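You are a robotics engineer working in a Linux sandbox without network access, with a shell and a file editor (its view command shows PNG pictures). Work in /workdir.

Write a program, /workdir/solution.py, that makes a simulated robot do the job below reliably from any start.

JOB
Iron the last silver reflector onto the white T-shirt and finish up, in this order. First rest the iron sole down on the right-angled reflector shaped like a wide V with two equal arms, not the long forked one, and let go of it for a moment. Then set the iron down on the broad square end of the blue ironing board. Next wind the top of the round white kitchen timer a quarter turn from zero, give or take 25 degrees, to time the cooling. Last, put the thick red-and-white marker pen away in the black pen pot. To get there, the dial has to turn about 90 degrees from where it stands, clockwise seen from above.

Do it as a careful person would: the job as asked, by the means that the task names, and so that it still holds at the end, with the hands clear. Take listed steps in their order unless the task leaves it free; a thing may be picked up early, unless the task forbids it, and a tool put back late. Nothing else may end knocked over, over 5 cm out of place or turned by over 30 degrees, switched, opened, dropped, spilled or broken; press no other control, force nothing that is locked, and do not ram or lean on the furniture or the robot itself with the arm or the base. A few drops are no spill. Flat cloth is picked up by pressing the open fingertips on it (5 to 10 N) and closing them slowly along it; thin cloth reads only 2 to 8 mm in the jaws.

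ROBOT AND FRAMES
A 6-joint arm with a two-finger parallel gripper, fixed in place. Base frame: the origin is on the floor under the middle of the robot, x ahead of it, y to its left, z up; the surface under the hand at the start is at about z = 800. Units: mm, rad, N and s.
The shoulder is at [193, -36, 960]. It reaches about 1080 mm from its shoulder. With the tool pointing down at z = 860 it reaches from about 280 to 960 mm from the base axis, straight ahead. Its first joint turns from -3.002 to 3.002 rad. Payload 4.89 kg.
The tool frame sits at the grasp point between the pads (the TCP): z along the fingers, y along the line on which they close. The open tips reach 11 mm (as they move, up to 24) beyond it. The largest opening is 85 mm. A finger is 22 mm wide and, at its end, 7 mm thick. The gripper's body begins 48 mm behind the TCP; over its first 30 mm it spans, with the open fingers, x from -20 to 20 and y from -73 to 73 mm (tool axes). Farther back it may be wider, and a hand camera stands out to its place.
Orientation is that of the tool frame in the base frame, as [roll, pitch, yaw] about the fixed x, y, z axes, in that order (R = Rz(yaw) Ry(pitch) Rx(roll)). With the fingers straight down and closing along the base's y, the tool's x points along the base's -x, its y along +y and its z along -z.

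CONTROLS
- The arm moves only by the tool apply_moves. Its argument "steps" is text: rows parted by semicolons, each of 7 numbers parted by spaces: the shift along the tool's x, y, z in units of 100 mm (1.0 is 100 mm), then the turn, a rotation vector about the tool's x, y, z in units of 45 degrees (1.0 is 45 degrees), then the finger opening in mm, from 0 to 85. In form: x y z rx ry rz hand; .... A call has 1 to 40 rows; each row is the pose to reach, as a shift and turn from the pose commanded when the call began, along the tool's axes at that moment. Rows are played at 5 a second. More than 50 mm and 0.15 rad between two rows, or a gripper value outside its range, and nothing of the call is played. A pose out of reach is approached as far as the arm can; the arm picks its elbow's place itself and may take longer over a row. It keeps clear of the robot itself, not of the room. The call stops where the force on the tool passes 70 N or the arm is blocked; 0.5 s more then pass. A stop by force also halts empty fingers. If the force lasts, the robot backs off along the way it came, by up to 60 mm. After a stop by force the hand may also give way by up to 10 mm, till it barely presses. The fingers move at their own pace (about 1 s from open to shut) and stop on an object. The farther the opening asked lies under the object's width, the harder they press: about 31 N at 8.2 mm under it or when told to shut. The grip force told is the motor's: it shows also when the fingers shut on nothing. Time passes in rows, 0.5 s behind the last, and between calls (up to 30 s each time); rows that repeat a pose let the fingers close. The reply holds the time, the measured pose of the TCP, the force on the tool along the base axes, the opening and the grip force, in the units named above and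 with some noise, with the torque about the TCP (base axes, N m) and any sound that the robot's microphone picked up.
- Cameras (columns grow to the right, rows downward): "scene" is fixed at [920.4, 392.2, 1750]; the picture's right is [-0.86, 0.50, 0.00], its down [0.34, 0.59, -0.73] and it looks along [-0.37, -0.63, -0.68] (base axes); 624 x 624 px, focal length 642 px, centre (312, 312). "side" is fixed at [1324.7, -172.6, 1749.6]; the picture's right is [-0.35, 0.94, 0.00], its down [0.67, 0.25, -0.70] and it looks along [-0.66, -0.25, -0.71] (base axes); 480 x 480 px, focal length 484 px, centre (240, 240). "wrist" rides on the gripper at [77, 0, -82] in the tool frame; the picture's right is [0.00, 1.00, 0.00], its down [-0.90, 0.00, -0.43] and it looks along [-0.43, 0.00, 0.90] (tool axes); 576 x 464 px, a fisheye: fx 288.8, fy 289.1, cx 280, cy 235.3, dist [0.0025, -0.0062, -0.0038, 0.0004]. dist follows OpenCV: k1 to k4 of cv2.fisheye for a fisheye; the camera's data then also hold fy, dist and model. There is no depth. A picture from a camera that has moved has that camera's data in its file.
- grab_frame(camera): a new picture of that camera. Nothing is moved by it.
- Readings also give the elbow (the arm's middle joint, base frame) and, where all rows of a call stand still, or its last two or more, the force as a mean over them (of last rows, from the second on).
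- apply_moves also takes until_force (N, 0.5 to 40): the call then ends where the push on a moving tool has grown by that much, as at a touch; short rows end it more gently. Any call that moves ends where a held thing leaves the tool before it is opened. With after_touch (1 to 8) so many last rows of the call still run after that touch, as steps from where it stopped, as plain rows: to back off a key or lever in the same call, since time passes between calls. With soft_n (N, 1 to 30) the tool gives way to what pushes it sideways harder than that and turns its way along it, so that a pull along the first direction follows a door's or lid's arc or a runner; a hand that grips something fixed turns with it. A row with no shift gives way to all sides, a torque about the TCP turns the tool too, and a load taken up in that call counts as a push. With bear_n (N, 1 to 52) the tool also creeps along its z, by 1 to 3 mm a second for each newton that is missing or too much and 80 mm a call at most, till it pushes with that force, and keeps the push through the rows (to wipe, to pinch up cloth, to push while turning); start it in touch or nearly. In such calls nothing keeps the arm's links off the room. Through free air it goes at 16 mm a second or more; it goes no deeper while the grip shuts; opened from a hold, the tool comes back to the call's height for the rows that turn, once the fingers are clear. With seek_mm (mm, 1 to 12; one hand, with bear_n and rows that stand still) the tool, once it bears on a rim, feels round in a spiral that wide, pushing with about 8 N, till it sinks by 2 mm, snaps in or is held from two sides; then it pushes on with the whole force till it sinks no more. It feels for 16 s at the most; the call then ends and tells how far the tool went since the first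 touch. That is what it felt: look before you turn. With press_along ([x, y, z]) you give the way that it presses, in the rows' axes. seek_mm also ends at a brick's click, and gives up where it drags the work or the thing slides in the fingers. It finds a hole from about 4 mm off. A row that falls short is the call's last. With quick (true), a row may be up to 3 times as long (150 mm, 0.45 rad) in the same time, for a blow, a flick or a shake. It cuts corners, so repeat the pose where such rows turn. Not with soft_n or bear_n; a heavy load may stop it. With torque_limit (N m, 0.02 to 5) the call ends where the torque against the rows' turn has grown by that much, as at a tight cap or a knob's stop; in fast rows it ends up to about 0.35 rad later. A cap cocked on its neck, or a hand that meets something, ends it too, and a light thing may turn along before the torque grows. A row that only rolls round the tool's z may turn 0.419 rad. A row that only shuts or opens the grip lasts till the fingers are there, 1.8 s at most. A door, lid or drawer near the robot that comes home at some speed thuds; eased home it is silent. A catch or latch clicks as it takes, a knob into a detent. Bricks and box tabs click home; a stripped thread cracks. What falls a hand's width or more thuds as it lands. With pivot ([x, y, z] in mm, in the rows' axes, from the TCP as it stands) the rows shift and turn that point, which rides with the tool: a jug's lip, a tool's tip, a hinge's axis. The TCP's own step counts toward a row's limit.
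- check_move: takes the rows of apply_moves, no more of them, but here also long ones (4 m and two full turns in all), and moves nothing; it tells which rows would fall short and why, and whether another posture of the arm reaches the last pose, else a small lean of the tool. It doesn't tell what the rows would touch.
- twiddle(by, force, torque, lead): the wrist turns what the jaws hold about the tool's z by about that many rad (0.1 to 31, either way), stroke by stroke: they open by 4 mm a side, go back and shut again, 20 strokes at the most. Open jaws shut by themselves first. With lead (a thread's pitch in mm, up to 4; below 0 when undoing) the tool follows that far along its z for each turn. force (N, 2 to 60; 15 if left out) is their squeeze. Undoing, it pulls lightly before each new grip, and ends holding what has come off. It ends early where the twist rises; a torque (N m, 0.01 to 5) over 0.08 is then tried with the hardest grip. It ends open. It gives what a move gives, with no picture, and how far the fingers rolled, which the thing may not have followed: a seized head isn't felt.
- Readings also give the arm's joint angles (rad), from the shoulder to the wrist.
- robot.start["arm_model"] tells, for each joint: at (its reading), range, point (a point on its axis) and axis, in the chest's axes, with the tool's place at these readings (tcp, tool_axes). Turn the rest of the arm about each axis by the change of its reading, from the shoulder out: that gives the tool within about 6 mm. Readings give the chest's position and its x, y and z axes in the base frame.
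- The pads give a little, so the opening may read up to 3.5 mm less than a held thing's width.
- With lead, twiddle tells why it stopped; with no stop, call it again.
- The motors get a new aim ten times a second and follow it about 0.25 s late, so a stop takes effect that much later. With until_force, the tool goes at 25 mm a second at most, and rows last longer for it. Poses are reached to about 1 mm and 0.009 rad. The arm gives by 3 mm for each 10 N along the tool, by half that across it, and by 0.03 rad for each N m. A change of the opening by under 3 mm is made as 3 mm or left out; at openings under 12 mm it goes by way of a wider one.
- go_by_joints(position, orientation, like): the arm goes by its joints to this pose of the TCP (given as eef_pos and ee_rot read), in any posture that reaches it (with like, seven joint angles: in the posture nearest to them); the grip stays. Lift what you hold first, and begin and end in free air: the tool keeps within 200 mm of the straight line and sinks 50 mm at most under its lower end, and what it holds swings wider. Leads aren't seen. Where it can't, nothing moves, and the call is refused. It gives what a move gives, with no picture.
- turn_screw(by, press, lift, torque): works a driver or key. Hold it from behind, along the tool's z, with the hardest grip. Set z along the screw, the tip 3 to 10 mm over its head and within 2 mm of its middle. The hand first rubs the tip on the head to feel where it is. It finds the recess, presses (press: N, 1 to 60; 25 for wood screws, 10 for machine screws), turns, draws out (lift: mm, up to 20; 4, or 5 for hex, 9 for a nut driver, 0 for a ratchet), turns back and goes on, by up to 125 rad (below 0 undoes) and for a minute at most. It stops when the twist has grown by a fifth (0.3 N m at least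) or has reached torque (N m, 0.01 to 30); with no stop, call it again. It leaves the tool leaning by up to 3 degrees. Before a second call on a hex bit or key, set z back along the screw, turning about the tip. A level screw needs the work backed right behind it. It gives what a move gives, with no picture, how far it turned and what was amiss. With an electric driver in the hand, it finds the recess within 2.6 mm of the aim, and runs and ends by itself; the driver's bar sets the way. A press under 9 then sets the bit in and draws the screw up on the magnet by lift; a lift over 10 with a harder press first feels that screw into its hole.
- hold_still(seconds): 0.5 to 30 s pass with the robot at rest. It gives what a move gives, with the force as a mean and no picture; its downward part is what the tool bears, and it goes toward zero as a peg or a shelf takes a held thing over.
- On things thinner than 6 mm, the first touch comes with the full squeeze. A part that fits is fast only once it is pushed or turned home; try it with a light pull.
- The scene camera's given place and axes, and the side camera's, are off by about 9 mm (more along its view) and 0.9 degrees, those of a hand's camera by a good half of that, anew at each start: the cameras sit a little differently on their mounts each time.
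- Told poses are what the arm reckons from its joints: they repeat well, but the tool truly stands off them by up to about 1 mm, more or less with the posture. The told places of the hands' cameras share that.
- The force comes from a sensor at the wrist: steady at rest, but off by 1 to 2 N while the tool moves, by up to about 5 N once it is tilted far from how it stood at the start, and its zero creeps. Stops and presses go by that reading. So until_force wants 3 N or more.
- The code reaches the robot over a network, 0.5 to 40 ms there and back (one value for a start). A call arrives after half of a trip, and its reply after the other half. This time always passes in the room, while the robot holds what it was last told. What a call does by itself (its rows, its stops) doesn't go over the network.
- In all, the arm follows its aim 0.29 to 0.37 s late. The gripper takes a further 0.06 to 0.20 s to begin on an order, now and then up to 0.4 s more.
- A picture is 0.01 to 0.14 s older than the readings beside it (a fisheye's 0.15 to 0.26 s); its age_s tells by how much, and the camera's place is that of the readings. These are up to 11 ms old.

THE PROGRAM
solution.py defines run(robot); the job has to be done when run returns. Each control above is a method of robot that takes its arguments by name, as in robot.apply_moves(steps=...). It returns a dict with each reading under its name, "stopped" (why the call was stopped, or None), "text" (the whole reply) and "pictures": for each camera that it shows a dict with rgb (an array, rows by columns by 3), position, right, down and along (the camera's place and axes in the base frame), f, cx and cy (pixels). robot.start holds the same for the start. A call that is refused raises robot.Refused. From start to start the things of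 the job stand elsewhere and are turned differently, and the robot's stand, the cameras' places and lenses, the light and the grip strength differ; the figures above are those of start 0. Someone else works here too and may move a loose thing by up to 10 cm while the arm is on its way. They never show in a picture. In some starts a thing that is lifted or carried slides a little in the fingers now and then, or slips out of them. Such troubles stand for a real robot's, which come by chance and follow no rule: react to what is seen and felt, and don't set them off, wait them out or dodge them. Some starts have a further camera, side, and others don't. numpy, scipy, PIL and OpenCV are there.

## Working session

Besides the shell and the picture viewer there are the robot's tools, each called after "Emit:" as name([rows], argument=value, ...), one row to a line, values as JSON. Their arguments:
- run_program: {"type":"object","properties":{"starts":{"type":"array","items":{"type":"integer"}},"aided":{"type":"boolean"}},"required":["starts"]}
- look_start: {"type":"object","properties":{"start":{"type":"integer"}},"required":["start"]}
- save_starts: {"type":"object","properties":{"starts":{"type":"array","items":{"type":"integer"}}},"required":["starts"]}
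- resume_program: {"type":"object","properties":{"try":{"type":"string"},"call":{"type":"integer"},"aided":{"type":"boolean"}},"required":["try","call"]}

Start 0 reads:
t: 0.0
eef_pos: [74.0, -468.4, 1193.7]
ee_rot: [3.141, 0.0, 3.141]
contact_force: [0.0, 0.0, 0.0]
wrist_torque: [0.0, 0.0, 0.0]
opening: 85.3
gripper_force: 0.1
joint angles: [-1.831, -0.093, 0.0, 1.529, 1.436, 1.571, -1.831]
elbow: [77.0, 36.1, 1382.9]
chest position: [-0.0, 0.0, 960.0]
chest axes: [[1.0, 0.0002, 0.0], [-0.0002, 1.0, 0.0], [0.0, 0.0, 1.0]]
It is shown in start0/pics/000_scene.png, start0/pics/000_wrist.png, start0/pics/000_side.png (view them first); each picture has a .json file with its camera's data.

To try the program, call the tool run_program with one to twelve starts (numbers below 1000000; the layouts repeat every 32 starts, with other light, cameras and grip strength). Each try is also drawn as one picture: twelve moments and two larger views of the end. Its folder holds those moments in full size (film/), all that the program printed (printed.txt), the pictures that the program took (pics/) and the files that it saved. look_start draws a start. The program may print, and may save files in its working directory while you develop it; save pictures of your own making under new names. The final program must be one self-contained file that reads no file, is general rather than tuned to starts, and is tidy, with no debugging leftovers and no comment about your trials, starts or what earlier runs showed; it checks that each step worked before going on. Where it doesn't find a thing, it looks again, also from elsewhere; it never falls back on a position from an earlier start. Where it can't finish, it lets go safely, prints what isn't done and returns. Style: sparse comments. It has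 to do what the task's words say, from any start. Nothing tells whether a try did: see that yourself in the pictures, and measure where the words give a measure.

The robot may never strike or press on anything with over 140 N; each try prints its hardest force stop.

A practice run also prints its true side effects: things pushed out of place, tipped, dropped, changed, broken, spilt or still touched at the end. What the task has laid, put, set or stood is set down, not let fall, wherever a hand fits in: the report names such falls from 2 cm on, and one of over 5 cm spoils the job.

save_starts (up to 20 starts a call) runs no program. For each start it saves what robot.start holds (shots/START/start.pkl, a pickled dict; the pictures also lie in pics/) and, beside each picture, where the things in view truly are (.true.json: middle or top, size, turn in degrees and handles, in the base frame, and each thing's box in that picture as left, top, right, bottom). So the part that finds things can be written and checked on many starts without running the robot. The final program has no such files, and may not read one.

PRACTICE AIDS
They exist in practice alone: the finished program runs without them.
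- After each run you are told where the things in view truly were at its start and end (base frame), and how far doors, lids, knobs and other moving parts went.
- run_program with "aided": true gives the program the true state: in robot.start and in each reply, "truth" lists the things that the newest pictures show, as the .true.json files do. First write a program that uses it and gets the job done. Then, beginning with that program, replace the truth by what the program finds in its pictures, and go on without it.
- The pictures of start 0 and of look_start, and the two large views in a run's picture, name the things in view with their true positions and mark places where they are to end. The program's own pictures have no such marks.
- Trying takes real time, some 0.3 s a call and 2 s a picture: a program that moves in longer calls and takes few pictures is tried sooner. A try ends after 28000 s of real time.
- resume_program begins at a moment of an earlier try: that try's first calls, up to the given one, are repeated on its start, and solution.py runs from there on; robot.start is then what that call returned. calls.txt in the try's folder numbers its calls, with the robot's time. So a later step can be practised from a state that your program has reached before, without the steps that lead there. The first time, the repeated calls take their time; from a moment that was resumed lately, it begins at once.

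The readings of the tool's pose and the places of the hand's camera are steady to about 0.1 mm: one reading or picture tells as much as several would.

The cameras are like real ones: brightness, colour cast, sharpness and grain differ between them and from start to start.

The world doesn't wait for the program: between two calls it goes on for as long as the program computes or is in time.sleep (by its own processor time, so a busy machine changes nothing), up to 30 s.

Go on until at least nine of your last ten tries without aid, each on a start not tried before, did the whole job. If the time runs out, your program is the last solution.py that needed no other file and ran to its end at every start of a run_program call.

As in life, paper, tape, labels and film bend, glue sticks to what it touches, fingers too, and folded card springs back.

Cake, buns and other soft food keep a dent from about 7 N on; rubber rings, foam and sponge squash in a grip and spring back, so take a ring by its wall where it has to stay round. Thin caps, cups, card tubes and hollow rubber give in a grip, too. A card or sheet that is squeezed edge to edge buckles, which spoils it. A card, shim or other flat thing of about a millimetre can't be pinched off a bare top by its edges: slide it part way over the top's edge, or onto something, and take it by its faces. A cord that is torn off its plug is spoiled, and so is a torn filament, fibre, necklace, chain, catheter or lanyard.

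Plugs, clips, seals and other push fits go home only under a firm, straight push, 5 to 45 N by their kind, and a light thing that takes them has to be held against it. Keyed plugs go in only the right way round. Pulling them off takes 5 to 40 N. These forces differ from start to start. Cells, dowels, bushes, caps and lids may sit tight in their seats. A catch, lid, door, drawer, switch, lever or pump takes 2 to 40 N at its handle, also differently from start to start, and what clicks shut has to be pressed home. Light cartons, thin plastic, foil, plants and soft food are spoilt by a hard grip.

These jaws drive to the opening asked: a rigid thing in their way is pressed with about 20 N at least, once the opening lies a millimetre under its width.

```bash
cd /workdir; ls -laR . | head -50; cat start0/pics/*.json; nproc; python3 -V; pip list 2>/dev/null
```

```text
.:
total 16
drwxr-xr-x  4 agent agent 4096 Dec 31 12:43 .
drwxr-xr-x 22 root  root  4096 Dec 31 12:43 ..
drwxr-xr-x  2 agent agent 4096 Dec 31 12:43 pics
drwxr-xr-x  3 agent agent 4096 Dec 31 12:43 start0

./pics:
total 8
drwxr-xr-x 2 agent agent 4096 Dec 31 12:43 .
drwxr-xr-x 4 agent agent 4096 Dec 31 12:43 ..

./start0:
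total 12
drwxr-xr-x 3 agent agent 4096 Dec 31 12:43 .
drwxr-xr-x 4 agent agent 4096 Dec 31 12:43 ..
drwxr-xr-x 2 agent agent 4096 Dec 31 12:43 pics

./start0/pics:
total 1196
drwxr-xr-x 2 agent agent   4096 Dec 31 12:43 .
drwxr-xr-x 3 agent agent   4096 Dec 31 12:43 ..
-rw-r--r-- 1 agent agent    194 Jan  1  1970 000_scene.json
-rw-r--r-- 1 agent agent 496080 Jan  1  1970 000_scene.png
-rw-r--r-- 1 agent agent    198 Jan  1  1970 000_side.json
-rw-r--r-- 1 agent agent 334475 Jan  1  1970 000_side.png
-rw-r--r-- 1 agent agent    265 Jan  1  1970 000_wrist.json
-rw-r--r-- 1 agent agent 368263 Jan  1  1970 000_wrist.png
{"position": [920.4, 392.2, 1750.0], "right": [-0.8639, 0.5037, 0.0], "down": [0.3434, 0.589, -0.7316], "along": [-0.3685, -0.632, -0.6818], "f": 641.7, "cx": 312.0, "cy": 312.0, "age_s": 0.033}{"position": [1324.7, -172.6, 1749.6], "right": [-0.3508, 0.9364, 0.0], "down": [0.6662, 0.2496, -0.7028], "along": [-0.6581, -0.2466, -0.7114], "f": 484.0, "cx": 240.0, "cy": 240.0, "age_s": 0.028}{"position": [-2.6, -467.7, 1276.0], "right": [0.0004, 1.0, 0.001], "down": [0.9028, -0.0008, 0.43], "along": [0.43, 0.0007, -0.9029], "f": 288.8, "cx": 280.0, "cy": 235.3, "fy": 289.1, "dist": [0.0025, -0.0062, -0.0038, 0.0004], "model": "fisheye", "age_s": 0.196}2
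Python 3.13.15
```

View /workdir/start0/pics/000_scene.png

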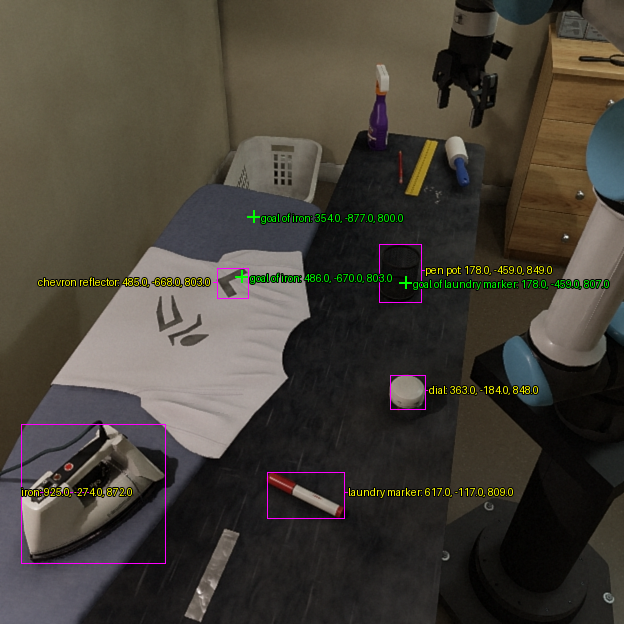

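View /workdir/start0/pics/000_wrist.png

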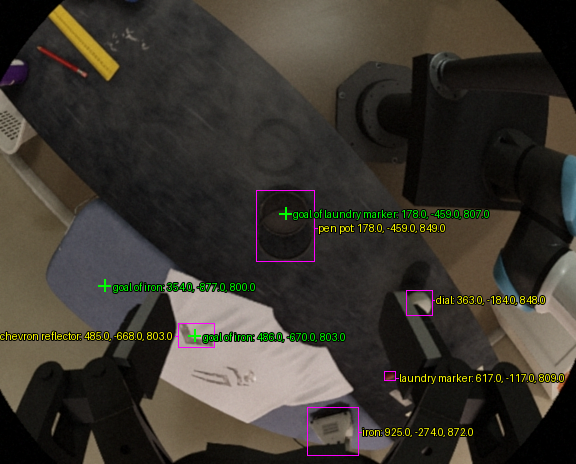

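View /workdir/start0/pics/000_side.png

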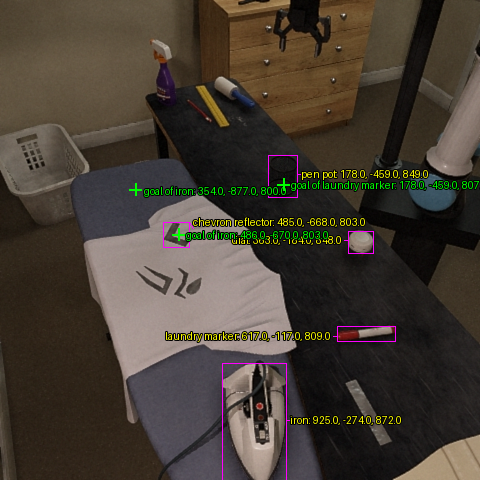

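Emit:
save_starts(starts=[0,1,2,3,4,5,6,7,8,9,10,11,12,13,14,15,16,17,18,19])

```text
shots/0: start.pkl, pics/000_scene.true.json, pics/000_wrist.true.json, pics/000_side.true.json
shots/1: start.pkl, pics/000_scene.true.json, pics/000_wrist.true.json, pics/000_side.true.json
shots/2: start.pkl, pics/000_scene.true.json, pics/000_wrist.true.json, pics/000_side.true.json
shots/3: start.pkl, pics/000_scene.true.json, pics/000_wrist.true.json, pics/000_side.true.json
shots/4: start.pkl, pics/000_scene.true.json, pics/000_wrist.true.json, pics/000_side.true.json
shots/5: start.pkl, pics/000_scene.true.json, pics/000_wrist.true.json, pics/000_side.true.json
shots/6: start.pkl, pics/000_scene.true.json, pics/000_wrist.true.json, pics/000_side.true.json
shots/7: start.pkl, pics/000_scene.true.json, pics/000_wrist.true.json, pics/000_side.true.json
shots/8: start.pkl, pics/000_scene.true.json, pics/000_wrist.true.json, pics/000_side.true.json
shots/9: start.pkl, pics/000_scene.true.json, pics/000_wrist.true.json, pics/000_side.true.json
shots/10: start.pkl, pics/000_scene.true.json, pics/000_wrist.true.json, pics/000_side.true.json
shots/11: start.pkl, pics/000_scene.true.json, pics/000_wrist.true.json, pics/000_side.true.json
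shots/12: start.pkl, pics/000_scene.true.json, pics/000_wrist.true.json, pics/000_side.true.json
shots/13: start.pkl, pics/000_scene.true.json, pics/000_wrist.true.json, pics/000_side.true.json
shots/14: start.pkl, pics/000_scene.true.json, pics/000_wrist.true.json, pics/000_side.true.json
shots/15: start.pkl, pics/000_scene.true.json, pics/000_wrist.true.json, pics/000_side.true.json
shots/16: start.pkl, pics/000_scene.true.json, pics/000_wrist.true.json, pics/000_side.true.json
shots/17: start.pkl, pics/000_scene.true.json, pics/000_wrist.true.json, pics/000_side.true.json
shots/18: start.pkl, pics/000_scene.true.json, pics/000_wrist.true.json, pics/000_side.true.json
shots/19: start.pkl, pics/000_scene.true.json, pics/000_wrist.true.json, pics/000_side.true.json
```

```bash
cd /workdir; ls; ls -R shots | head -30; cat shots/0/pics/*scene*.true.json; python3 -c "import numpy, scipy, cv2, PIL; print(numpy.__version__, scipy.__version__, cv2.__version__, PIL.__version__)"; python3 -c "import torch" ; python3 -c "import sklearn"; python3 -c "import matplotlib"; which gcc g++ cc; free -g
```

```text
pics
shots
start0
shots:
0
1
10
11
12
13
14
15
16
17
18
19
2
3
4
5
6
7
8
9

shots/0:
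pics
start.pkl

shots/0/pics:
000_scene.json
000_scene.png
000_scene.true.json
{"time_s": 0.0, "things": [{"name": "iron", "centre": [925.0, -274.0, 872.0], "size": [220.0, 128.0, 145.0], "yaw": 24.0, "tilt": 0, "foot_top_z": [800.0, 945.0], "handles": [[905.0, -283.0, 913.0]], "box": [21, 424, 165, 563]}, {"name": "chevron reflector", "centre": [485.0, -668.0, 803.0], "corners": [[510.0, -694.0, 802.0], [514.0, -624.0, 803.0], [492.0, -623.0, 804.0], [441.0, -698.0, 806.0]], "top_z": 806.0, "own_corners": [[492.0, -623.0, 804.0], [439.0, -676.0, 805.0], [510.0, -694.0, 802.0], [510.0, -694.0, 802.0]], "lies_open": 1.0, "box": [217, 268, 248, 298]}, {"name": "ironing board square end", "top": [354.0, -877.0, 800.0], "size": [250.0, 300.0], "yaw": -135.0}, {"name": "dial", "centre": [363.0, -184.0, 848.0], "moves": "turns", "axis": [0.0, 0.0, -1.0], "pivot": [363.0, -184.0, 839.0], "now": 0.0, "shut_open": [0.0, 355.0], "box": [390, 375, 425, 409]}, {"name": "laundry marker", "centre": [617.0, -117.0, 809.0], "size": [135.0, 20.0, 18.0], "yaw": -59.0, "tilt": 0, "foot_top_z": [800.0, 818.0], "box": [267, 472, 344, 518]}, {"name": "pen pot", "centre": [178.0, -459.0, 849.0], "size": [80.0, 80.0, 98.0], "yaw": 161.0, "tilt": 0, "foot_top_z": [800.0, 898.0], "box": [379, 244, 421, 302]}]}2.3.5 1.16.1 4.12.0 12.3.0
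               total        used        free      shared  buff/cache   available
Mem:               3           0           3           0           0           3
Swap:              0           0           0Traceback (most recent call last):
  File "<string>", line 1, in <module>
    import torch
ModuleNotFoundError: No module named 'torch'
Traceback (most recent call last):
  File "<string>", line 1, in <module>
    import sklearn
ModuleNotFoundError: No module named 'sklearn'
Traceback (most recent call last):
  File "<string>", line 1, in <module>
    import matplotlib
ModuleNotFoundError: No module named 'matplotlib'
which: no gcc in (/usr/local/sbin:/usr/local/bin:/usr/sbin:/usr/bin:/sbin:/bin)
which: no g++ in (/usr/local/sbin:/usr/local/bin:/usr/sbin:/usr/bin:/sbin:/bin)
which: no cc in (/usr/local/sbin:/usr/local/bin:/usr/sbin:/usr/bin:/sbin:/bin)
```

Emit:
save_starts(starts=[20,21,22,23,24,25,26,27,28,29,30,31,32,33,34,35,36,37,38,39])

```text
shots/20: start.pkl, pics/000_scene.true.json, pics/000_wrist.true.json, pics/000_side.true.json
shots/21: start.pkl, pics/000_scene.true.json, pics/000_wrist.true.json, pics/000_side.true.json
shots/22: start.pkl, pics/000_scene.true.json, pics/000_wrist.true.json, pics/000_side.true.json
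shots/23: start.pkl, pics/000_scene.true.json, pics/000_wrist.true.json, pics/000_side.true.json
shots/24: start.pkl, pics/000_scene.true.json, pics/000_wrist.true.json, pics/000_side.true.json
shots/25: start.pkl, pics/000_scene.true.json, pics/000_wrist.true.json, pics/000_side.true.json
shots/26: start.pkl, pics/000_scene.true.json, pics/000_wrist.true.json, pics/000_side.true.json
shots/27: start.pkl, pics/000_scene.true.json, pics/000_wrist.true.json, pics/000_side.true.json
shots/28: start.pkl, pics/000_scene.true.json, pics/000_wrist.true.json, pics/000_side.true.json
shots/29: start.pkl, pics/000_scene.true.json, pics/000_wrist.true.json, pics/000_side.true.json
shots/30: start.pkl, pics/000_scene.true.json, pics/000_wrist.true.json, pics/000_side.true.json
shots/31: start.pkl, pics/000_scene.true.json, pics/000_wrist.true.json, pics/000_side.true.json
shots/32: start.pkl, pics/000_scene.true.json, pics/000_wrist.true.json, pics/000_side.true.json
shots/33: start.pkl, pics/000_scene.true.json, pics/000_wrist.true.json, pics/000_side.true.json
shots/34: start.pkl, pics/000_scene.true.json, pics/000_wrist.true.json, pics/000_side.true.json
shots/35: start.pkl, pics/000_scene.true.json, pics/000_wrist.true.json, pics/000_side.true.json
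shots/36: start.pkl, pics/000_scene.true.json, pics/000_wrist.true.json, pics/000_side.true.json
shots/37: start.pkl, pics/000_scene.true.json, pics/000_wrist.true.json, pics/000_side.true.json
shots/38: start.pkl, pics/000_scene.true.json, pics/000_wrist.true.json, pics/000_side.true.json
shots/39: start.pkl, pics/000_scene.true.json, pics/000_wrist.true.json, pics/000_side.true.json
```

```bash
cd /workdir; mkdir -p dev; cat > dev/sheet.py <<'E'
import sys,cv2,numpy as np
def sheet(ims,cols,out,w=None):
    if w: ims=[cv2.resize(i,(w,int(w*i.shape[0]/i.shape[1])),interpolation=cv2.INTER_AREA if w<i.shape[1] else cv2.INTER_CUBIC) for i in ims]
    H=max(i.shape[0] for i in ims);W=max(i.shape[1] for i in ims)
    rows=(len(ims)+cols-1)//cols
    S=np.zeros((rows*H,cols*W,3),np.uint8)
    for k,i in enumerate(ims):
        if i.ndim==2:i=cv2.cvtColor(i,cv2.COLOR_GRAY2BGR)
        S[k//cols*H:k//cols*H+i.shape[0],k%cols*W:k%cols*W+i.shape[1]]=i
    cv2.imwrite(out,S)
if __name__=='__main__':
    out,cols,w=sys.argv[1],int(sys.argv[2]),int(sys.argv[3])
    ims=[]
    for f in sys.argv[4:]:
        i=cv2.imread(f); cv2.putText(i,f[-32:],(4,16),0,.55,(0,255,255),1); ims.append(i)
    sheet(ims,cols,out,w)
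E
python3 - <<'E'
import pickle,json,numpy as np
s=pickle.load(open('shots/0/start.pkl','rb'))
for k,v in s.items():
    if k!='pictures': print(k,':',v)
print({k:{a:(b if a!='rgb' else b.shape) for a,b in v.items()} for k,v in s['pictures'].items()})
for i in range(20):
    s=pickle.load(open(f'shots/{i}/start.pkl','rb'))
    print(i,s['eef_pos'],s['ee_rot'],list(s['pictures']),s['pictures']['scene']['position'],s['pictures']['scene']['rgb'].shape)
    T={}
    for c in s['pictures']:
        for t in json.load(open(f'shots/{i}/pics/000_{c}.true.json'))['things']: T[t['name']]=t
    for n,t in T.items(): print('    ',n,t.get('centre',t.get('top')),t.get('size'),t.get('yaw'),t.get('handles'),t.get('now'))
E
python3 dev/sheet.py pics/a.png 3 624 shots/{1,2,3,4,5,6}/pics/000_scene.png
```

```text
stopped : None
text : t: 0.0
eef_pos: [74.0, -468.4, 1193.7]
ee_rot: [3.141, 0.0, 3.141]
contact_force: [0.0, 0.0, 0.0]
wrist_torque: [0.0, 0.0, 0.0]
opening: 85.3
gripper_force: 0.1
joint angles: [-1.831, -0.093, 0.0, 1.529, 1.436, 1.571, -1.831]
elbow: [77.0, 36.1, 1382.9]
chest position: [-0.0, 0.0, 960.0]
chest axes: [[1.0, 0.0002, 0.0], [-0.0002, 1.0, 0.0], [0.0, 0.0, 1.0]]
t : 0.0
eef_pos : [74.0, -468.4, 1193.7]
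ee_rot : [3.141, 0.0, 3.141]
contact_force : [0.0, 0.0, 0.0]
wrist_torque : [0.0, 0.0, 0.0]
opening : 85.3
gripper_force : 0.1
joint angles : [-1.831, -0.093, 0.0, 1.529, 1.436, 1.571, -1.831]
elbow : [77.0, 36.1, 1382.9]
chest position : [-0.0, 0.0, 960.0]
chest axes : [[1.0, 0.0002, 0.0], [-0.0002, 1.0, 0.0], [0.0, 0.0, 1.0]]
arm_model : {'at': [-1.83137, -0.09285, 0.0, 1.52926, 1.43623, 1.57097, -1.83137], 'range': [[-2.96706, 2.96706], [-1.65806, 1.95477], [0.0, 0.0], [0.03491, 2.86234], [-1.15192, 4.76475], [-2.96706, 2.96706], [-3.05433, 3.05433]], 'point': [[60.0, 0.0, 0.0], [193.3, -35.6, 0.0], [193.3, -35.6, 0.0], [76.9, 36.3, 423.2], [-23.2, -339.1, 475.7], [99.6, -371.8, 475.7], [73.8, -468.4, 375.7]], 'axis': [[0.0, 0.0, 1.0], [0.9662, -0.2576, 0.0], [0.0, 0.0, 0.0], [0.9662, -0.2576, 0.0], [-0.9662, 0.2576, 0.0], [0.2576, 0.9662, 0.0001], [-0.0001, 0.0002, -1.0]], 'slides': [False, False, False, False, False, False, False], 'tcp': [73.8, -468.4, 233.7], 'tool_axes': [[-1.0, -0.0001, 0.0001], [-0.0001, 1.0, 0.0002], [-0.0001, 0.0002, -1.0]]}
{'scene': {'position': array([ 920.4,  392.2, 1750. ]), 'right': array([-0.8639,  0.5037,  0.    ]), 'down': array([ 0.3434,  0.589 , -0.7316]), 'along': array([-0.3685, -0.632 , -0.6818]), 'f': 641.7, 'cx': 312.0, 'cy': 312.0, 'age_s': 0.033, 'rgb': (624, 624, 3)}, 'wrist': {'position': array([  -2.6, -467.7, 1276. ]), 'right': array([4.e-04, 1.e+00, 1.e-03]), 'down': array([ 9.028e-01, -8.000e-04,  4.300e-01]), 'along': array([ 4.300e-01,  7.000e-04, -9.029e-01]), 'f': 288.8, 'cx': 280.0, 'cy': 235.3, 'fy': 289.1, 'dist': array([ 0.0025, -0.0062, -0.0038,  0.0004]), 'model': 'fisheye', 'age_s': 0.196, 'rgb': (464, 576, 3)}, 'side': {'position': array([1324.7, -172.6, 1749.6]), 'right': array([-0.3508,  0.9364,  0.    ]),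 'down': array([ 0.6662,  0.2496, -0.7028]), 'along': array([-0.6581, -0.2466, -0.7114]), 'f': 484.0, 'cx': 240.0, 'cy': 240.0, 'age_s': 0.028, 'rgb': (480, 480, 3)}}
0 [74.0, -468.4, 1193.7] [3.141, 0.0, 3.141] ['scene', 'wrist', 'side'] [ 920.4  392.2 1750. ] (624, 624, 3)
     iron [925.0, -274.0, 872.0] [220.0, 128.0, 145.0] 24.0 [[905.0, -283.0, 913.0]] None
     chevron reflector [485.0, -668.0, 803.0] None None None None
     ironing board square end [354.0, -877.0, 800.0] [250.0, 300.0] -135.0 None None
     dial [363.0, -184.0, 848.0] None None None 0.0
     laundry marker [617.0, -117.0, 809.0] [135.0, 20.0, 18.0] -59.0 None None
     pen pot [178.0, -459.0, 849.0] [80.0, 80.0, 98.0] 161.0 None None
1 [558.3, 51.8, 1182.1] [-3.142, 0.0, -3.141] ['scene', 'wrist', 'side'] [1389.6   -6.  1744.9] (624, 624, 3)
     iron [1035.0, -225.0, 872.0] [220.0, 128.0, 145.0] 10.0 [[1013.0, -229.0, 913.0]] None
     chevron reflector [520.0, -633.0, 803.0] None None None None
     ironing board square end [389.0, -841.0, 800.0] [250.0, 300.0] -135.0 None None
     dial [556.0, -248.0, 848.0] None None None 0.0
     laundry marker [612.0, 57.0, 809.0] [135.0, 20.0, 18.0] 84.0 None None
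     pen pot [206.0, -304.0, 849.0] [80.0, 80.0, 98.0] -129.0 None None
2 [423.8, -366.1, 1191.7] [3.141, 0.0, 3.141] ['scene', 'wrist', 'side'] [1138.4 -703.  1846.8] (624, 624, 3)
     iron [957.0, -354.0, 872.0] [220.0, 128.0, 145.0] -140.0 [[974.0, -340.0, 913.0]] None
     chevron reflector [520.0, -633.0, 803.0] None None None None
     ironing board square end [389.0, -841.0, 800.0] [250.0, 300.0] -135.0 None None
     dial [342.0, -257.0, 848.0] None None None 0.0
     laundry marker [578.0, -30.0, 809.0] [135.0, 20.0, 18.0] 22.0 None None
     pen pot [53.0, -490.0, 849.0] [80.0, 80.0, 98.0] 100.0 None None
     kitchen timer [342.0, -257.0, 817.0] [62.0, 62.0, 34.0] -75.0 None None
3 [575.7, -194.2, 1126.6] [-3.142, 0.0, -3.141] ['scene', 'wrist', 'side'] [1014.9  526.6 1857. ] (624, 624, 3)
     iron [892.0, 349.0, 873.0] [220.0, 128.0, 145.0] -41.0 [[875.0, 363.0, 913.0]] None
     chevron reflector [765.0, -80.0, 803.0] None None None None
     ironing board square end [820.0, -320.0, 800.0] [250.0, 300.0] -90.0 None None
     dial [361.0, -27.0, 848.0] None None None 0.0
     laundry marker [483.0, 151.0, 809.0] [135.0, 20.0, 18.0] -84.0 None None
     pen pot [508.0, -324.0, 849.0] [80.0, 80.0, 98.0] 168.0 None None
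     kitchen timer [361.0, -27.0, 817.0] [62.0, 62.0, 34.0] 5.0 None None
4 [564.5, -107.9, 1143.7] [-3.141, 0.0, -3.141] ['scene', 'wrist', 'side'] [ 253.4  885.9 1916.7] (624, 624, 3)
     iron [783.0, 637.0, 872.0] [220.0, 128.0, 145.0] 139.0 [[799.0, 623.0, 913.0]] None
     chevron reflector [765.0, -30.0, 803.0] None None None None
     ironing board square end [820.0, -270.0, 800.0] [250.0, 300.0] -90.0 None None
     dial [504.0, 125.0, 848.0] None None None 0.0
     laundry marker [317.0, 417.0, 809.0] [135.0, 20.0, 18.0] 161.0 None None
     pen pot [376.0, -341.0, 849.0] [80.0, 80.0, 98.0] -3.0 None None
     kitchen timer [504.0, 125.0, 817.0] [62.0, 62.0, 34.0] -105.0 None None
5 [541.6, 143.1, 1212.4] [3.142, 0.0, -3.141] ['scene', 'wrist', 'side'] [1273.9 -187.  1825.4] (624, 624, 3)
     iron [867.0, 411.0, 872.0] [220.0, 128.0, 145.0] -161.0 [[888.0, 418.0, 913.0]] None
     chevron reflector [765.0, -80.0, 803.0] None None None None
     ironing board square end [820.0, -320.0, 800.0] [250.0, 300.0] -90.0 None None
     dial [490.0, -72.0, 848.0] None None None 0.0
     laundry marker [335.0, 396.0, 809.0] [135.0, 20.0, 18.0] -112.0 None None
     pen pot [427.0, -237.0, 849.0] [80.0, 80.0, 98.0] -9.0 None None
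6 [547.1, 153.1, 1170.6] [-3.142, 0.0, -3.142] ['scene', 'wrist', 'side'] [ 843.3  860.9 1795.5] (624, 624, 3)
     iron [796.0, 502.0, 872.0] [220.0, 128.0, 145.0] -40.0 [[779.0, 516.0, 913.0]] None
     chevron reflector [765.0, -80.0, 803.0] None None None None
     ironing board square end [820.0, -320.0, 800.0] [250.0, 300.0] -90.0 None None
     dial [451.0, 270.0, 848.0] None None None 0.0
     laundry marker [320.0, 511.0, 809.0] [135.0, 20.0, 18.0] -29.0 None None
     pen pot [547.0, -288.0, 849.0] [80.0, 80.0, 98.0] -47.0 None None
     kitchen timer [451.0, 270.0, 817.0] [62.0, 62.0, 34.0] 2.0 None None
     drop-shaped reflector [779.0, 109.0, 802.0] None None None None
7 [477.0, -294.4, 1198.0] [3.141, 0.002, -3.14] ['scene', 'wrist', 'side'] [1519.9  136.8 2041.7] (624, 624, 3)
     iron [997.0, -239.0, 872.0] [220.0, 128.0, 145.0] 8.0 [[975.0, -242.0, 913.0]] None
     chevron reflector [379.0, -775.0, 803.0] None None None None
     ironing board square end [248.0, -983.0, 800.0] [250.0, 300.0] -135.0 None None
     dial [182.0, -388.0, 848.0] None None None 0.0
     laundry marker [372.0, -296.0, 809.0] [135.0, 20.0, 18.0] 155.0 None None
     pen pot [253.0, -547.0, 849.0] [80.0, 80.0, 98.0] -120.0 None None
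8 [81.0, -464.3, 1134.8] [3.14, 0.0, -3.14] ['scene', 'wrist', 'side'] [ 776.5  549.7 1830.2] (624, 624, 3)
     iron [1037.0, -126.0, 872.0] [220.0, 128.0, 145.0] 96.0 [[1039.0, -148.0, 913.0]] None
     chevron reflector [520.0, -633.0, 803.0] None None None None
     ironing board square end [389.0, -841.0, 800.0] [250.0, 300.0] -135.0 None None
     dial [268.0, -317.0, 848.0] None None None 0.0
     laundry marker [518.0, 42.0, 809.0] [135.0, 20.0, 18.0] -18.0 None None
     pen pot [84.0, -502.0, 849.0] [80.0, 80.0, 98.0] -31.0 None None
     kitchen timer [268.0, -317.0, 817.0] [62.0, 62.0, 34.0] 101.0 None None
9 [611.5, 34.1, 1152.8] [3.141, -0.002, 3.142] ['scene', 'wrist', 'side'] [  600.1 -1197.   1813.9] (624, 624, 3)
     iron [1049.0, -238.0, 872.0] [220.0, 128.0, 145.0] 19.0 [[1028.0, -245.0, 913.0]] None
     chevron reflector [520.0, -633.0, 803.0] None None None None
     ironing board square end [389.0, -841.0, 800.0] [250.0, 300.0] -135.0 None None
     dial [315.0, -268.0, 848.0] None None None 0.0
     laundry marker [500.0, -281.0, 809.0] [135.0, 20.0, 18.0] -108.0 None None
     pen pot [368.0, -383.0, 849.0] [80.0, 80.0, 98.0] -30.0 None None
     reflector strip [834.0, -42.0, 800.0] None None None None
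10 [125.6, -439.9, 1156.2] [-3.141, 0.0, 3.141] ['scene', 'wrist', 'side'] [1055.2  228.8 1608.9] (624, 624, 3)
     iron [879.0, -340.0, 872.0] [220.0, 128.0, 145.0] -39.0 [[862.0, -326.0, 913.0]] None
     chevron reflector [520.0, -704.0, 803.0] None None None None
     ironing board square end [389.0, -912.0, 800.0] [250.0, 300.0] -135.0 None None
     dial [375.0, -320.0, 848.0] None None None 0.0
     laundry marker [547.0, -90.0, 809.0] [135.0, 20.0, 18.0] 119.0 None None
     pen pot [67.0, -674.0, 849.0] [80.0, 80.0, 98.0] 82.0 None None
     kitchen timer [375.0, -320.0, 817.0] [62.0, 62.0, 34.0] -17.0 None None
11 [386.5, -204.5, 1135.2] [-3.14, -0.002, -3.139] ['scene', 'wrist', 'side'] [1191.9 -751.8 1930.5] (624, 624, 3)
     iron [1010.0, -224.0, 872.0] [220.0, 128.0, 145.0] -131.0 [[1025.0, -207.0, 913.0]] None
     chevron reflector [520.0, -704.0, 803.0] None None None None
     ironing board square end [389.0, -912.0, 800.0] [250.0, 300.0] -135.0 None None
     dial [428.0, -459.0, 848.0] None None None 0.0
     laundry marker [420.0, -163.0, 809.0] [135.0, 20.0, 18.0] 0.0 None None
     pen pot [248.0, -534.0, 849.0] [80.0, 80.0, 98.0] 112.0 None None
     kitchen timer [428.0, -459.0, 817.0] [62.0, 62.0, 34.0] 49.0 None None
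12 [502.9, -248.3, 1152.7] [-3.14, 0.0, 3.141] ['scene', 'wrist', 'side'] [  686.6 -1044.8  1949.4] (624, 624, 3)
     iron [888.0, -336.0, 873.0] [220.0, 128.0, 145.0] 44.0 [[873.0, -352.0, 914.0]] None
     chevron reflector [520.0, -704.0, 803.0] None None None None
     ironing board square end [389.0, -912.0, 800.0] [250.0, 300.0] -135.0 None None
     dial [231.0, -356.0, 848.0] None None None 0.0
     laundry marker [542.0, -122.0, 809.0] [135.0, 20.0, 18.0] 107.0 None None
     pen pot [196.0, -501.0, 849.0] [80.0, 80.0, 98.0] 25.0 None None
     kitchen timer [231.0, -356.0, 817.0] [62.0, 62.0, 34.0] -74.0 None None
13 [323.1, -457.9, 1188.0] [3.141, 0.0, 3.141] ['scene', 'wrist', 'side'] [1216.5 -749.5 1759.8] (624, 624, 3)
     iron [907.0, 376.0, 872.0] [220.0, 128.0, 145.0] -146.0 [[926.0, 388.0, 913.0]] None
     chevron reflector [815.0, -280.0, 803.0] None None None None
     ironing board square end [870.0, -520.0, 800.0] [250.0, 300.0] -90.0 None None
     dial [320.0, -214.0, 848.0] None None None 0.0
     laundry marker [465.0, 200.0, 809.0] [135.0, 20.0, 18.0] -102.0 None None
     pen pot [338.0, -451.0, 849.0] [80.0, 80.0, 98.0] -58.0 None None
     kitchen timer [320.0, -214.0, 817.0] [62.0, 62.0, 34.0] -177.0 None None
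14 [421.5, -146.6, 1114.0] [-3.141, 0.0, -3.141] ['scene', 'wrist', 'side'] [ -195.8 -1060.7  1655.6] (624, 624, 3)
     iron [986.0, -303.0, 872.0] [220.0, 128.0, 145.0] 89.0 [[985.0, -325.0, 913.0]] None
     chevron reflector [520.0, -633.0, 803.0] None None None None
     ironing board square end [389.0, -841.0, 800.0] [250.0, 300.0] -135.0 None None
     dial [288.0, -326.0, 848.0] None None None 0.0
     laundry marker [652.0, -21.0, 809.0] [135.0, 20.0, 18.0] -89.0 None None
     pen pot [16.0, -483.0, 849.0] [80.0, 80.0, 98.0] -131.0 None None
     kitchen timer [288.0, -326.0, 817.0] [62.0, 62.0, 34.0] -170.0 None None
15 [548.6, -113.5, 1174.4] [-3.142, 0.0, 3.142] ['scene', 'wrist', 'side'] [-142.  -946.5 1719.9] (624, 624, 3)
     iron [728.0, 377.0, 872.0] [220.0, 128.0, 145.0] -69.0 [[721.0, 398.0, 913.0]] None
     chevron reflector [715.0, -380.0, 803.0] None None None None
     ironing board square end [770.0, -620.0, 800.0] [250.0, 300.0] -90.0 None None
     dial [229.0, -203.0, 848.0] None None None 0.0
     laundry marker [439.0, -140.0, 809.0] [135.0, 20.0, 18.0] -172.0 None None
     pen pot [249.0, -427.0, 849.0] [80.0, 80.0, 98.0] 130.0 None None
     drop-shaped reflector [729.0, -191.0, 802.0] None None None None
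     wavy reflector [756.0, -210.0, 802.0] None None None None
16 [518.8, 211.6, 1132.0] [3.141, 0.0, -3.142] ['scene', 'wrist', 'side'] [ 666.4  948.5 1771.4] (624, 624, 3)
     iron [796.0, 468.0, 873.0] [220.0, 128.0, 145.0] -104.0 [[802.0, 490.0, 913.0]] None
     chevron reflector [765.0, -30.0, 803.0] None None None None
     ironing board square end [820.0, -270.0, 800.0] [250.0, 300.0] -90.0 None None
     dial [271.0, 295.0, 848.0] None None None 0.0
     laundry marker [334.0, 458.0, 809.0] [135.0, 20.0, 18.0] -92.0 None None
     pen pot [384.0, 30.0, 849.0] [80.0, 80.0, 98.0] -49.0 None None
     iron power slider [783.0, 413.0, 928.0] None None None 13.0
     kitchen timer [271.0, 295.0, 817.0] [62.0, 62.0, 34.0] 145.0 None None
     drop-shaped reflector [779.0, 159.0, 802.0] None None None None
     wavy reflector [806.0, 140.0, 802.0] None None None None
17 [548.6, -116.0, 1181.6] [-3.142, 0.002, 3.141] ['scene', 'wrist', 'side'] [1284.9  677.9 1779.9] (624, 624, 3)
     iron [793.0, 676.0, 872.0] [220.0, 128.0, 145.0] -1.0 [[771.0, 677.0, 913.0]] None
     chevron reflector [765.0, -30.0, 803.0] None None None None
     ironing board square end [820.0, -270.0, 800.0] [250.0, 300.0] -90.0 None None
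     dial [409.0, 414.0, 848.0] None None None 0.0
     laundry marker [353.0, 151.0, 809.0] [135.0, 20.0, 18.0] -113.0 None None
     pen pot [303.0, -94.0, 849.0] [80.0, 80.0, 98.0] -158.0 None None
18 [341.9, -444.5, 1162.9] [-3.138, 0.0, 3.14] ['scene', 'wrist', 'side'] [1293.8 -159.2 1774.9] (624, 624, 3)
     iron [997.0, -339.0, 872.0] [220.0, 128.0, 145.0] 61.0 [[986.0, -358.0, 913.0]] None
     chevron reflector [520.0, -633.0, 803.0] None None None None
     ironing board square end [389.0, -841.0, 800.0] [250.0, 300.0] -135.0 None None
     dial [491.0, -81.0, 848.0] None None None 0.0
     laundry marker [600.0, -102.0, 809.0] [135.0, 20.0, 18.0] 34.0 None None
     pen pot [28.0, -573.0, 849.0] [80.0, 80.0, 98.0] 169.0 None None
19 [396.0, 197.0, 1217.3] [3.142, 0.001, 3.141] ['scene', 'wrist', 'side'] [ 767.2 -898.  1556.6] (624, 624, 3)
     iron [877.0, 520.0, 872.0] [220.0, 128.0, 145.0] -57.0 [[865.0, 539.0, 913.0]] None
     chevron reflector [765.0, -80.0, 803.0] None None None None
     ironing board square end [820.0, -320.0, 800.0] [250.0, 300.0] -90.0 None None
     dial [518.0, 294.0, 848.0] None None None 0.0
     laundry marker [322.0, 476.0, 809.0] [135.0, 20.0, 18.0] 20.0 None None
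     pen pot [361.0, -10.0, 849.0] [80.0, 80.0, 98.0] 164.0 None None
     kitchen timer [518.0, 294.0, 817.0] [62.0, 62.0, 34.0] -120.0 None None
```

View /workdir/pics/a.png

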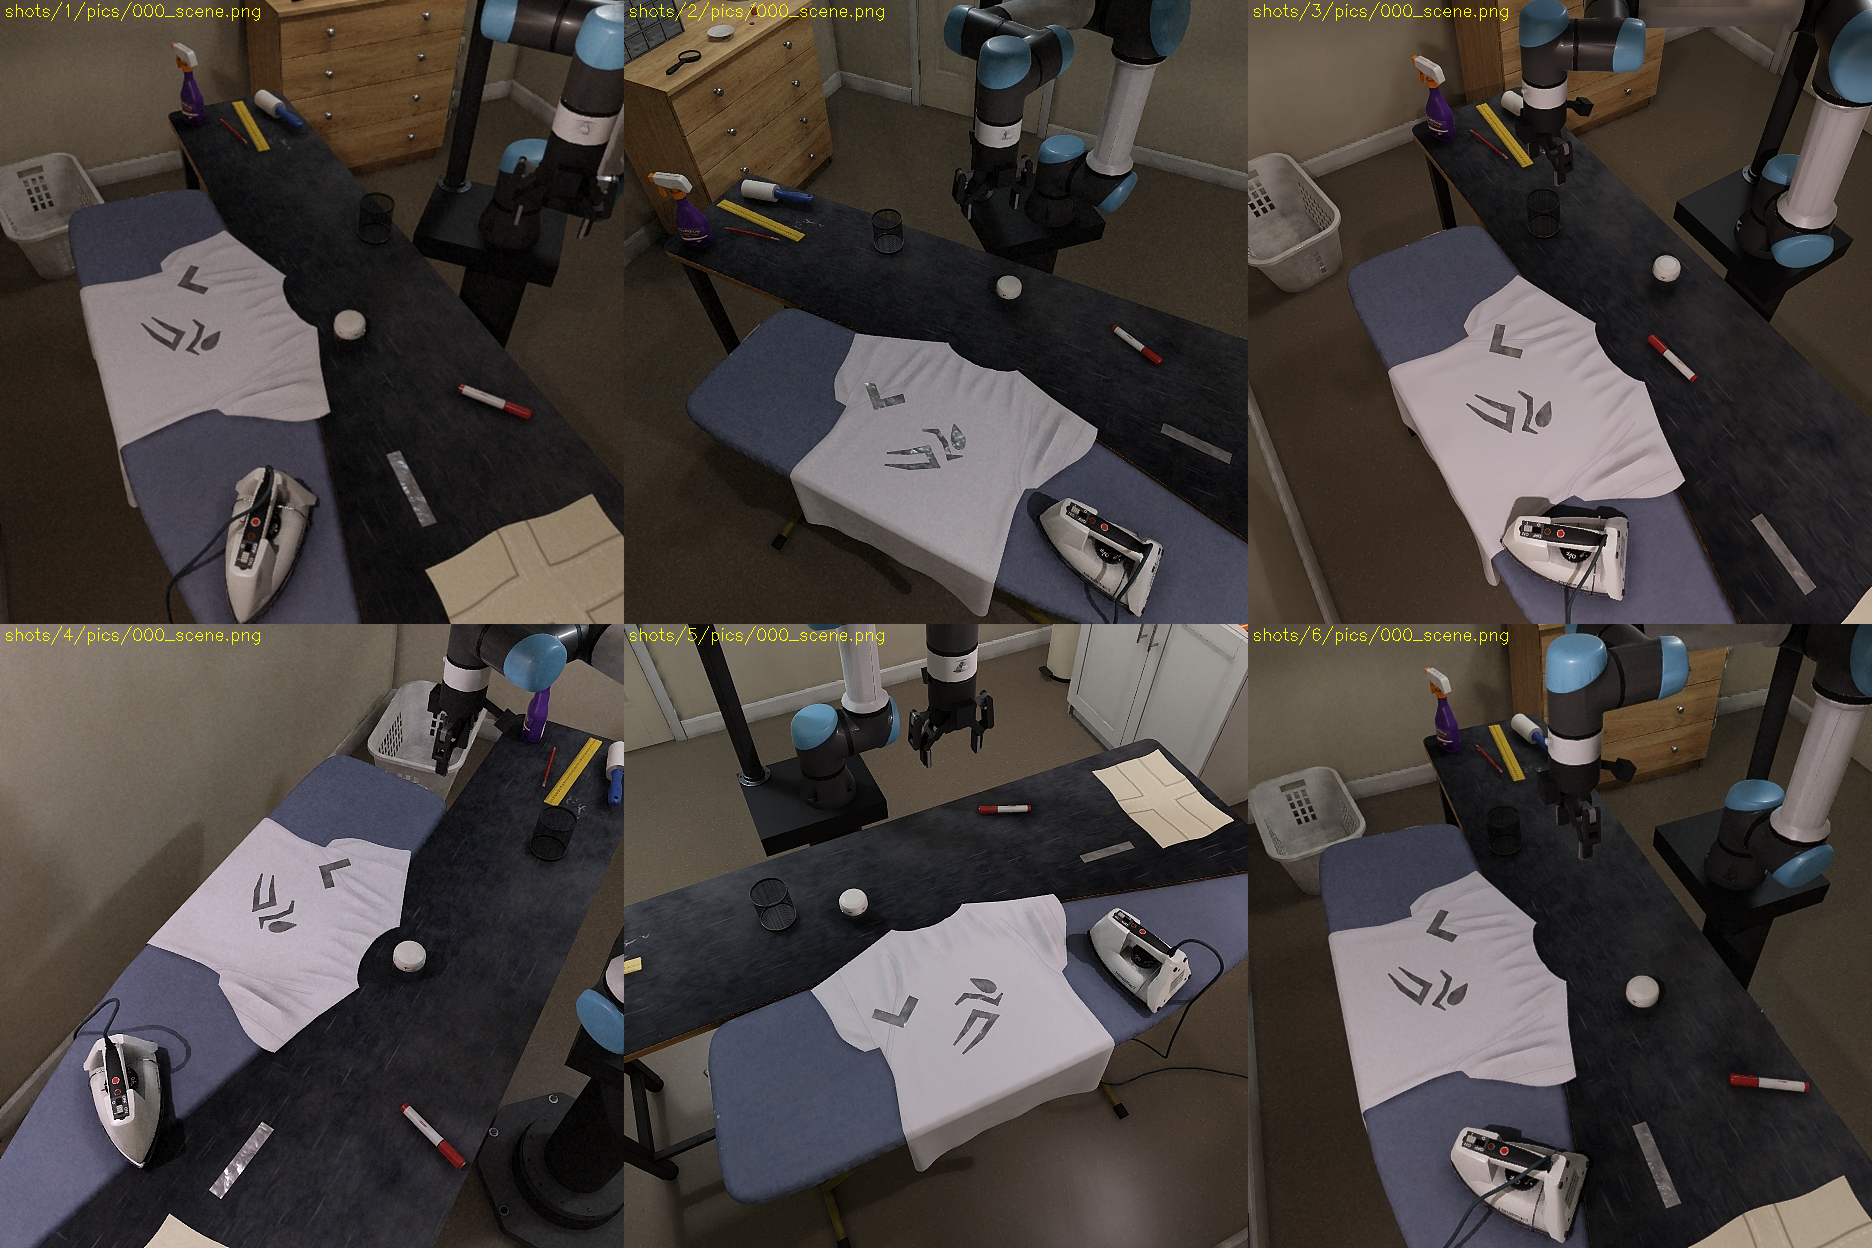

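```bash
cd /workdir; cat > dev/common.py <<'E'
import pickle,json,numpy as np,glob,os
def load(i):
    s=pickle.load(open(f'/workdir/shots/{i}/start.pkl','rb'))
    T={}
    for c in s['pictures']:
        for t in json.load(open(f'/workdir/shots/{i}/pics/000_{c}.true.json'))['things']: T[t['name']]=t
    return s,T
E
python3 - <<'E'
import sys; sys.path.insert(0,'dev')
from common import *
seen={}
for i in range(40):
    s,T=load(i)
    for n,t in T.items(): seen.setdefault(n,(i,t))
    e=T['ironing board square end']; a=np.radians(e['yaw']); R=np.array([[np.cos(a),np.sin(a)],[-np.sin(a),np.cos(a)]])
    loc=lambda p:(R@(np.array(p[:2])-e['top'][:2])).round().astype(int).tolist()
    r=lambda p:int(np.hypot(*p[:2]))
    g=lambda n:T[n]['centre'] if n in T else [0,0]
    h=T['iron']['handles'][0]
    print(i,len(s['pictures']),e['yaw'],'base',loc([0,0]),'iron',loc(g('iron')),int((T['iron']['yaw']-e['yaw']+180)%360-180),'r',r(h),'chev',r(g('chevron reflector')),'end',r(e['top']),'dial',loc(g('dial')),r(g('dial')),'mk',loc(g('laundry marker')),r(g('laundry marker')),'pot',loc(g('pen pot')),r(g('pen pot')))
for n,v in seen.items():
    if v[0]>0: print(v)
E
python3 dev/sheet.py pics/a.png 3 576 shots/{1,3,5,6,9,16}/pics/000_wrist.png
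```

```text
0 3 -135.0 base [-370, -870] iron [-830, -23] 159 r 948 chev 825 end 945 dial [-496, -484] 406 mk [-723, -351] 627 pot [-171, -420] 492
1 3 -135.0 base [-320, -870] iron [-892, 21] 145 r 1038 chev 819 end 926 dial [-537, -301] 608 mk [-793, -477] 614 pot [-250, -509] 367
2 3 -135.0 base [-320, -870] iron [-746, 57] -5 r 1031 chev 819 end 926 dial [-380, -446] 427 mk [-707, -440] 578 pot [-11, -486] 492
3 3 -90.0 base [-320, -820] iron [-669, 72] 49 r 947 chev 769 end 880 dial [-293, -459] 362 mk [-471, -337] 506 pot [4, -312] 602
4 3 -90.0 base [-270, -820] iron [-907, -37] -131 r 1013 chev 765 end 863 dial [-395, -316] 519 mk [-687, -503] 523 pot [71, -444] 507
5 3 -90.0 base [-320, -820] iron [-731, 47] -71 r 981 chev 769 end 880 dial [-248, -330] 495 mk [-716, -485] 518 pot [-83, -393] 488
6 3 -90.0 base [-320, -820] iron [-822, -24] 50 r 934 chev 769 end 880 dial [-590, -369] 525 mk [-831, -500] 602 pot [-32, -273] 618
7 3 -135.0 base [-520, -870] iron [-1056, 4] 143 r 1004 chev 862 end 1013 dial [-374, -467] 428 mk [-573, -398] 475 pot [-312, -305] 602
8 3 -135.0 base [-320, -870] iron [-964, -47] -129 r 1049 chev 819 end 926 dial [-285, -456] 415 mk [-716, -533] 519 pot [-24, -455] 508
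9 3 -135.0 base [-320, -870] iron [-893, 40] 154 r 1056 chev 819 end 926 dial [-353, -457] 413 mk [-474, -317] 573 pot [-309, -339] 531
10 3 -135.0 base [-370, -920] iron [-751, -58] 96 r 921 chev 875 end 991 dial [-409, -429] 492 mk [-693, -470] 554 pot [59, -396] 677
11 3 -135.0 base [-370, -920] iron [-926, -47] 4 r 1045 chev 875 end 991 dial [-348, -293] 627 mk [-552, -508] 450 pot [-168, -367] 588
12 3 -135.0 base [-370, -920] iron [-760, -54] 179 r 941 chev 875 end 991 dial [-281, -505] 424 mk [-667, -450] 555 pot [-154, -427] 537
13 3 -90.0 base [-520, -870] iron [-896, 37] -56 r 1004 chev 861 end 1013 dial [-306, -550] 384 mk [-720, -405] 506 pot [-69, -532] 563
14 3 -135.0 base [-320, -870] iron [-803, 42] -136 r 1037 chev 819 end 926 dial [-293, -436] 434 mk [-766, -394] 652 pot [11, -517] 483
15 3 -90.0 base [-620, -770] iron [-997, -42] 21 r 823 chev 809 end 988 dial [-417, -541] 306 mk [-480, -331] 460 pot [-193, -521] 494
16 3 -90.0 base [-270, -820] iron [-738, -24] -14 r 939 chev 765 end 863 dial [-565, -549] 400 mk [-728, -486] 566 pot [-300, -436] 385
17 3 -90.0 base [-270, -820] iron [-946, -27] 89 r 1026 chev 765 end 863 dial [-684, -411] 581 mk [-421, -467] 383 pot [-176, -517] 317
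18 3 -135.0 base [-320, -870] iron [-785, 75] -164 r 1048 chev 819 end 926 dial [-610, -465] 497 mk [-672, -373] 608 pot [66, -445] 573
19 3 -90.0 base [-320, -820] iron [-840, 57] 33 r 1019 chev 769 end 880 dial [-614, -302] 595 mk [-796, -498] 574 pot [-310, -459] 361
20 3 -135.0 base [-370, -870] iron [-959, -55] 110 r 984 chev 825 end 945 dial [-479, -370] 512 mk [-620, -347] 580 pot [-220, -391] 502
21 3 -90.0 base [-320, -870] iron [-923, -8] 15 r 1059 chev 818 end 926 dial [-488, -436] 465 mk [-665, -380] 599 pot [-62, -536] 422
22 3 -135.0 base [-270, -870] iron [-648, 86] -35 r 1046 chev 815 end 910 dial [-378, -525] 361 mk [-692, -515] 551 pot [-190, -468] 409
23 3 -90.0 base [-270, -820] iron [-907, 24] -71 r 1078 chev 765 end 863 dial [-506, -447] 441 mk [-649, -398] 567 pot [23, -368] 538
24 3 -135.0 base [-320, -870] iron [-939, -112] -1 r 993 chev 819 end 926 dial [-329, -397] 473 mk [-791, -442] 636 pot [-266, -530] 343
25 3 -135.0 base [-269, -920] iron [-782, -110] -14 r 974 chev 866 end 958 dial [-252, -345] 575 mk [-849, -407] 773 pot [-195, -443] 483
26 3 -135.0 base [-370, -870] iron [-774, 27] 116 r 961 chev 825 end 945 dial [-251, -350] 533 mk [-411, -540] 333 pot [-169, -466] 451
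27 3 -90.0 base [-270, -820] iron [-848, 52] 8 r 1056 chev 765 end 863 dial [-632, -337] 603 mk [-440, -444] 412 pot [71, -403] 538
28 3 -135.0 base [-370, -870] iron [-805, -62] 28 r 918 chev 825 end 945 dial [-412, -549] 323 mk [-549, -416] 488 pot [-81, -409] 543
29 3 -90.0 base [-270, -820] iron [-848, 22] -108 r 1034 chev 765 end 863 dial [-516, -482] 418 mk [-668, -407] 573 pot [-9, -500] 412
30 3 -135.0 base [-520, -870] iron [-1023, 15] 176 r 1005 chev 862 end 1013 dial [-486, -550] 321 mk [-552, -428] 443 pot [-310, -473] 448
31 3 -90.0 base [-370, -820] iron [-722, -4] -141 r 895 chev 775 end 899 dial [-246, -342] 493 mk [-829, -518] 549 pot [37, -509] 512
32 3 -135.0 base [-370, -870] iron [-830, -23] 159 r 948 chev 825 end 945 dial [-496, -484] 406 mk [-723, -351] 627 pot [-171, -420] 492
33 3 -135.0 base [-320, -870] iron [-892, 21] 145 r 1038 chev 819 end 926 dial [-538, -301] 609 mk [-793, -477] 614 pot [-251, -508] 367
34 3 -135.0 base [-320, -870] iron [-746, 57] -5 r 1031 chev 819 end 926 dial [-380, -446] 427 mk [-707, -440] 578 pot [-11, -486] 492
35 3 -90.0 base [-320, -820] iron [-669, 72] 49 r 947 chev 769 end 880 dial [-293, -459] 362 mk [-471, -337] 506 pot [4, -312] 602
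36 3 -90.0 base [-270, -820] iron [-907, -37] -131 r 1013 chev 765 end 863 dial [-395, -316] 519 mk [-687, -503] 523 pot [71, -444] 507
37 3 -90.0 base [-320, -820] iron [-731, 47] -71 r 981 chev 769 end 880 dial [-248, -330] 495 mk [-716, -485] 518 pot [-83, -393] 488
38 3 -90.0 base [-320, -820] iron [-822, -24] 50 r 934 chev 769 end 880 dial [-590, -369] 525 mk [-831, -500] 602 pot [-32, -273] 618
39 3 -135.0 base [-520, -870] iron [-1056, 4] 143 r 1004 chev 862 end 1013 dial [-375, -467] 428 mk [-574, -397] 475 pot [-312, -305] 602
(2, {'name': 'kitchen timer', 'centre': [342.0, -257.0, 817.0], 'size': [62.0, 62.0, 34.0], 'yaw': -75.0, 'tilt': 0, 'foot_top_z': [800.0, 834.0], 'box': [306, 273, 331, 290]})
(6, {'name': 'drop-shaped reflector', 'centre': [779.0, 109.0, 802.0], 'corners': [[805.0, 118.0, 802.0], [793.0, 133.0, 802.0], [754.0, 92.0, 802.0], [757.0, 89.0, 802.0]], 'top_z': 802.0, 'own_corners': [[773.0, 125.0, 802.0], [757.0, 89.0, 802.0], [793.0, 100.0, 802.0], [800.0, 131.0, 802.0]], 'lies_open': 1.0, 'box': [225, 312, 236, 331]})
(9, {'name': 'reflector strip', 'centre': [834.0, -42.0, 800.0], 'corners': [[896.0, -6.0, 800.0], [879.0, 13.0, 800.0], [773.0, -79.0, 800.0], [790.0, -98.0, 800.0]], 'top_z': 800.0, 'own_corners': [[879.0, 13.0, 800.0], [773.0, -79.0, 800.0], [790.0, -98.0, 800.0], [896.0, -6.0, 800.0]], 'lies_open': 1.0, 'box': [280, 342, 306, 403]})
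(15, {'name': 'wavy reflector', 'centre': [756.0, -210.0, 802.0], 'corners': [[786.0, -186.0, 802.0], [765.0, -162.0, 802.0], [730.0, -235.0, 802.0], [750.0, -263.0, 802.0]], 'top_z': 802.0, 'own_corners': [[762.0, -164.0, 802.0], [745.0, -265.0, 802.0], [750.0, -263.0, 802.0], [786.0, -186.0, 802.0]], 'lies_open': 1.0, 'box': [172, 202, 188, 228]})
(16, {'name': 'iron power slider', 'centre': [783.0, 413.0, 928.0], 'moves': 'slides', 'axis': [-0.23, -0.97, 0.01], 'now': 13.0, 'shut_open': [0.0, 13.0]})
```

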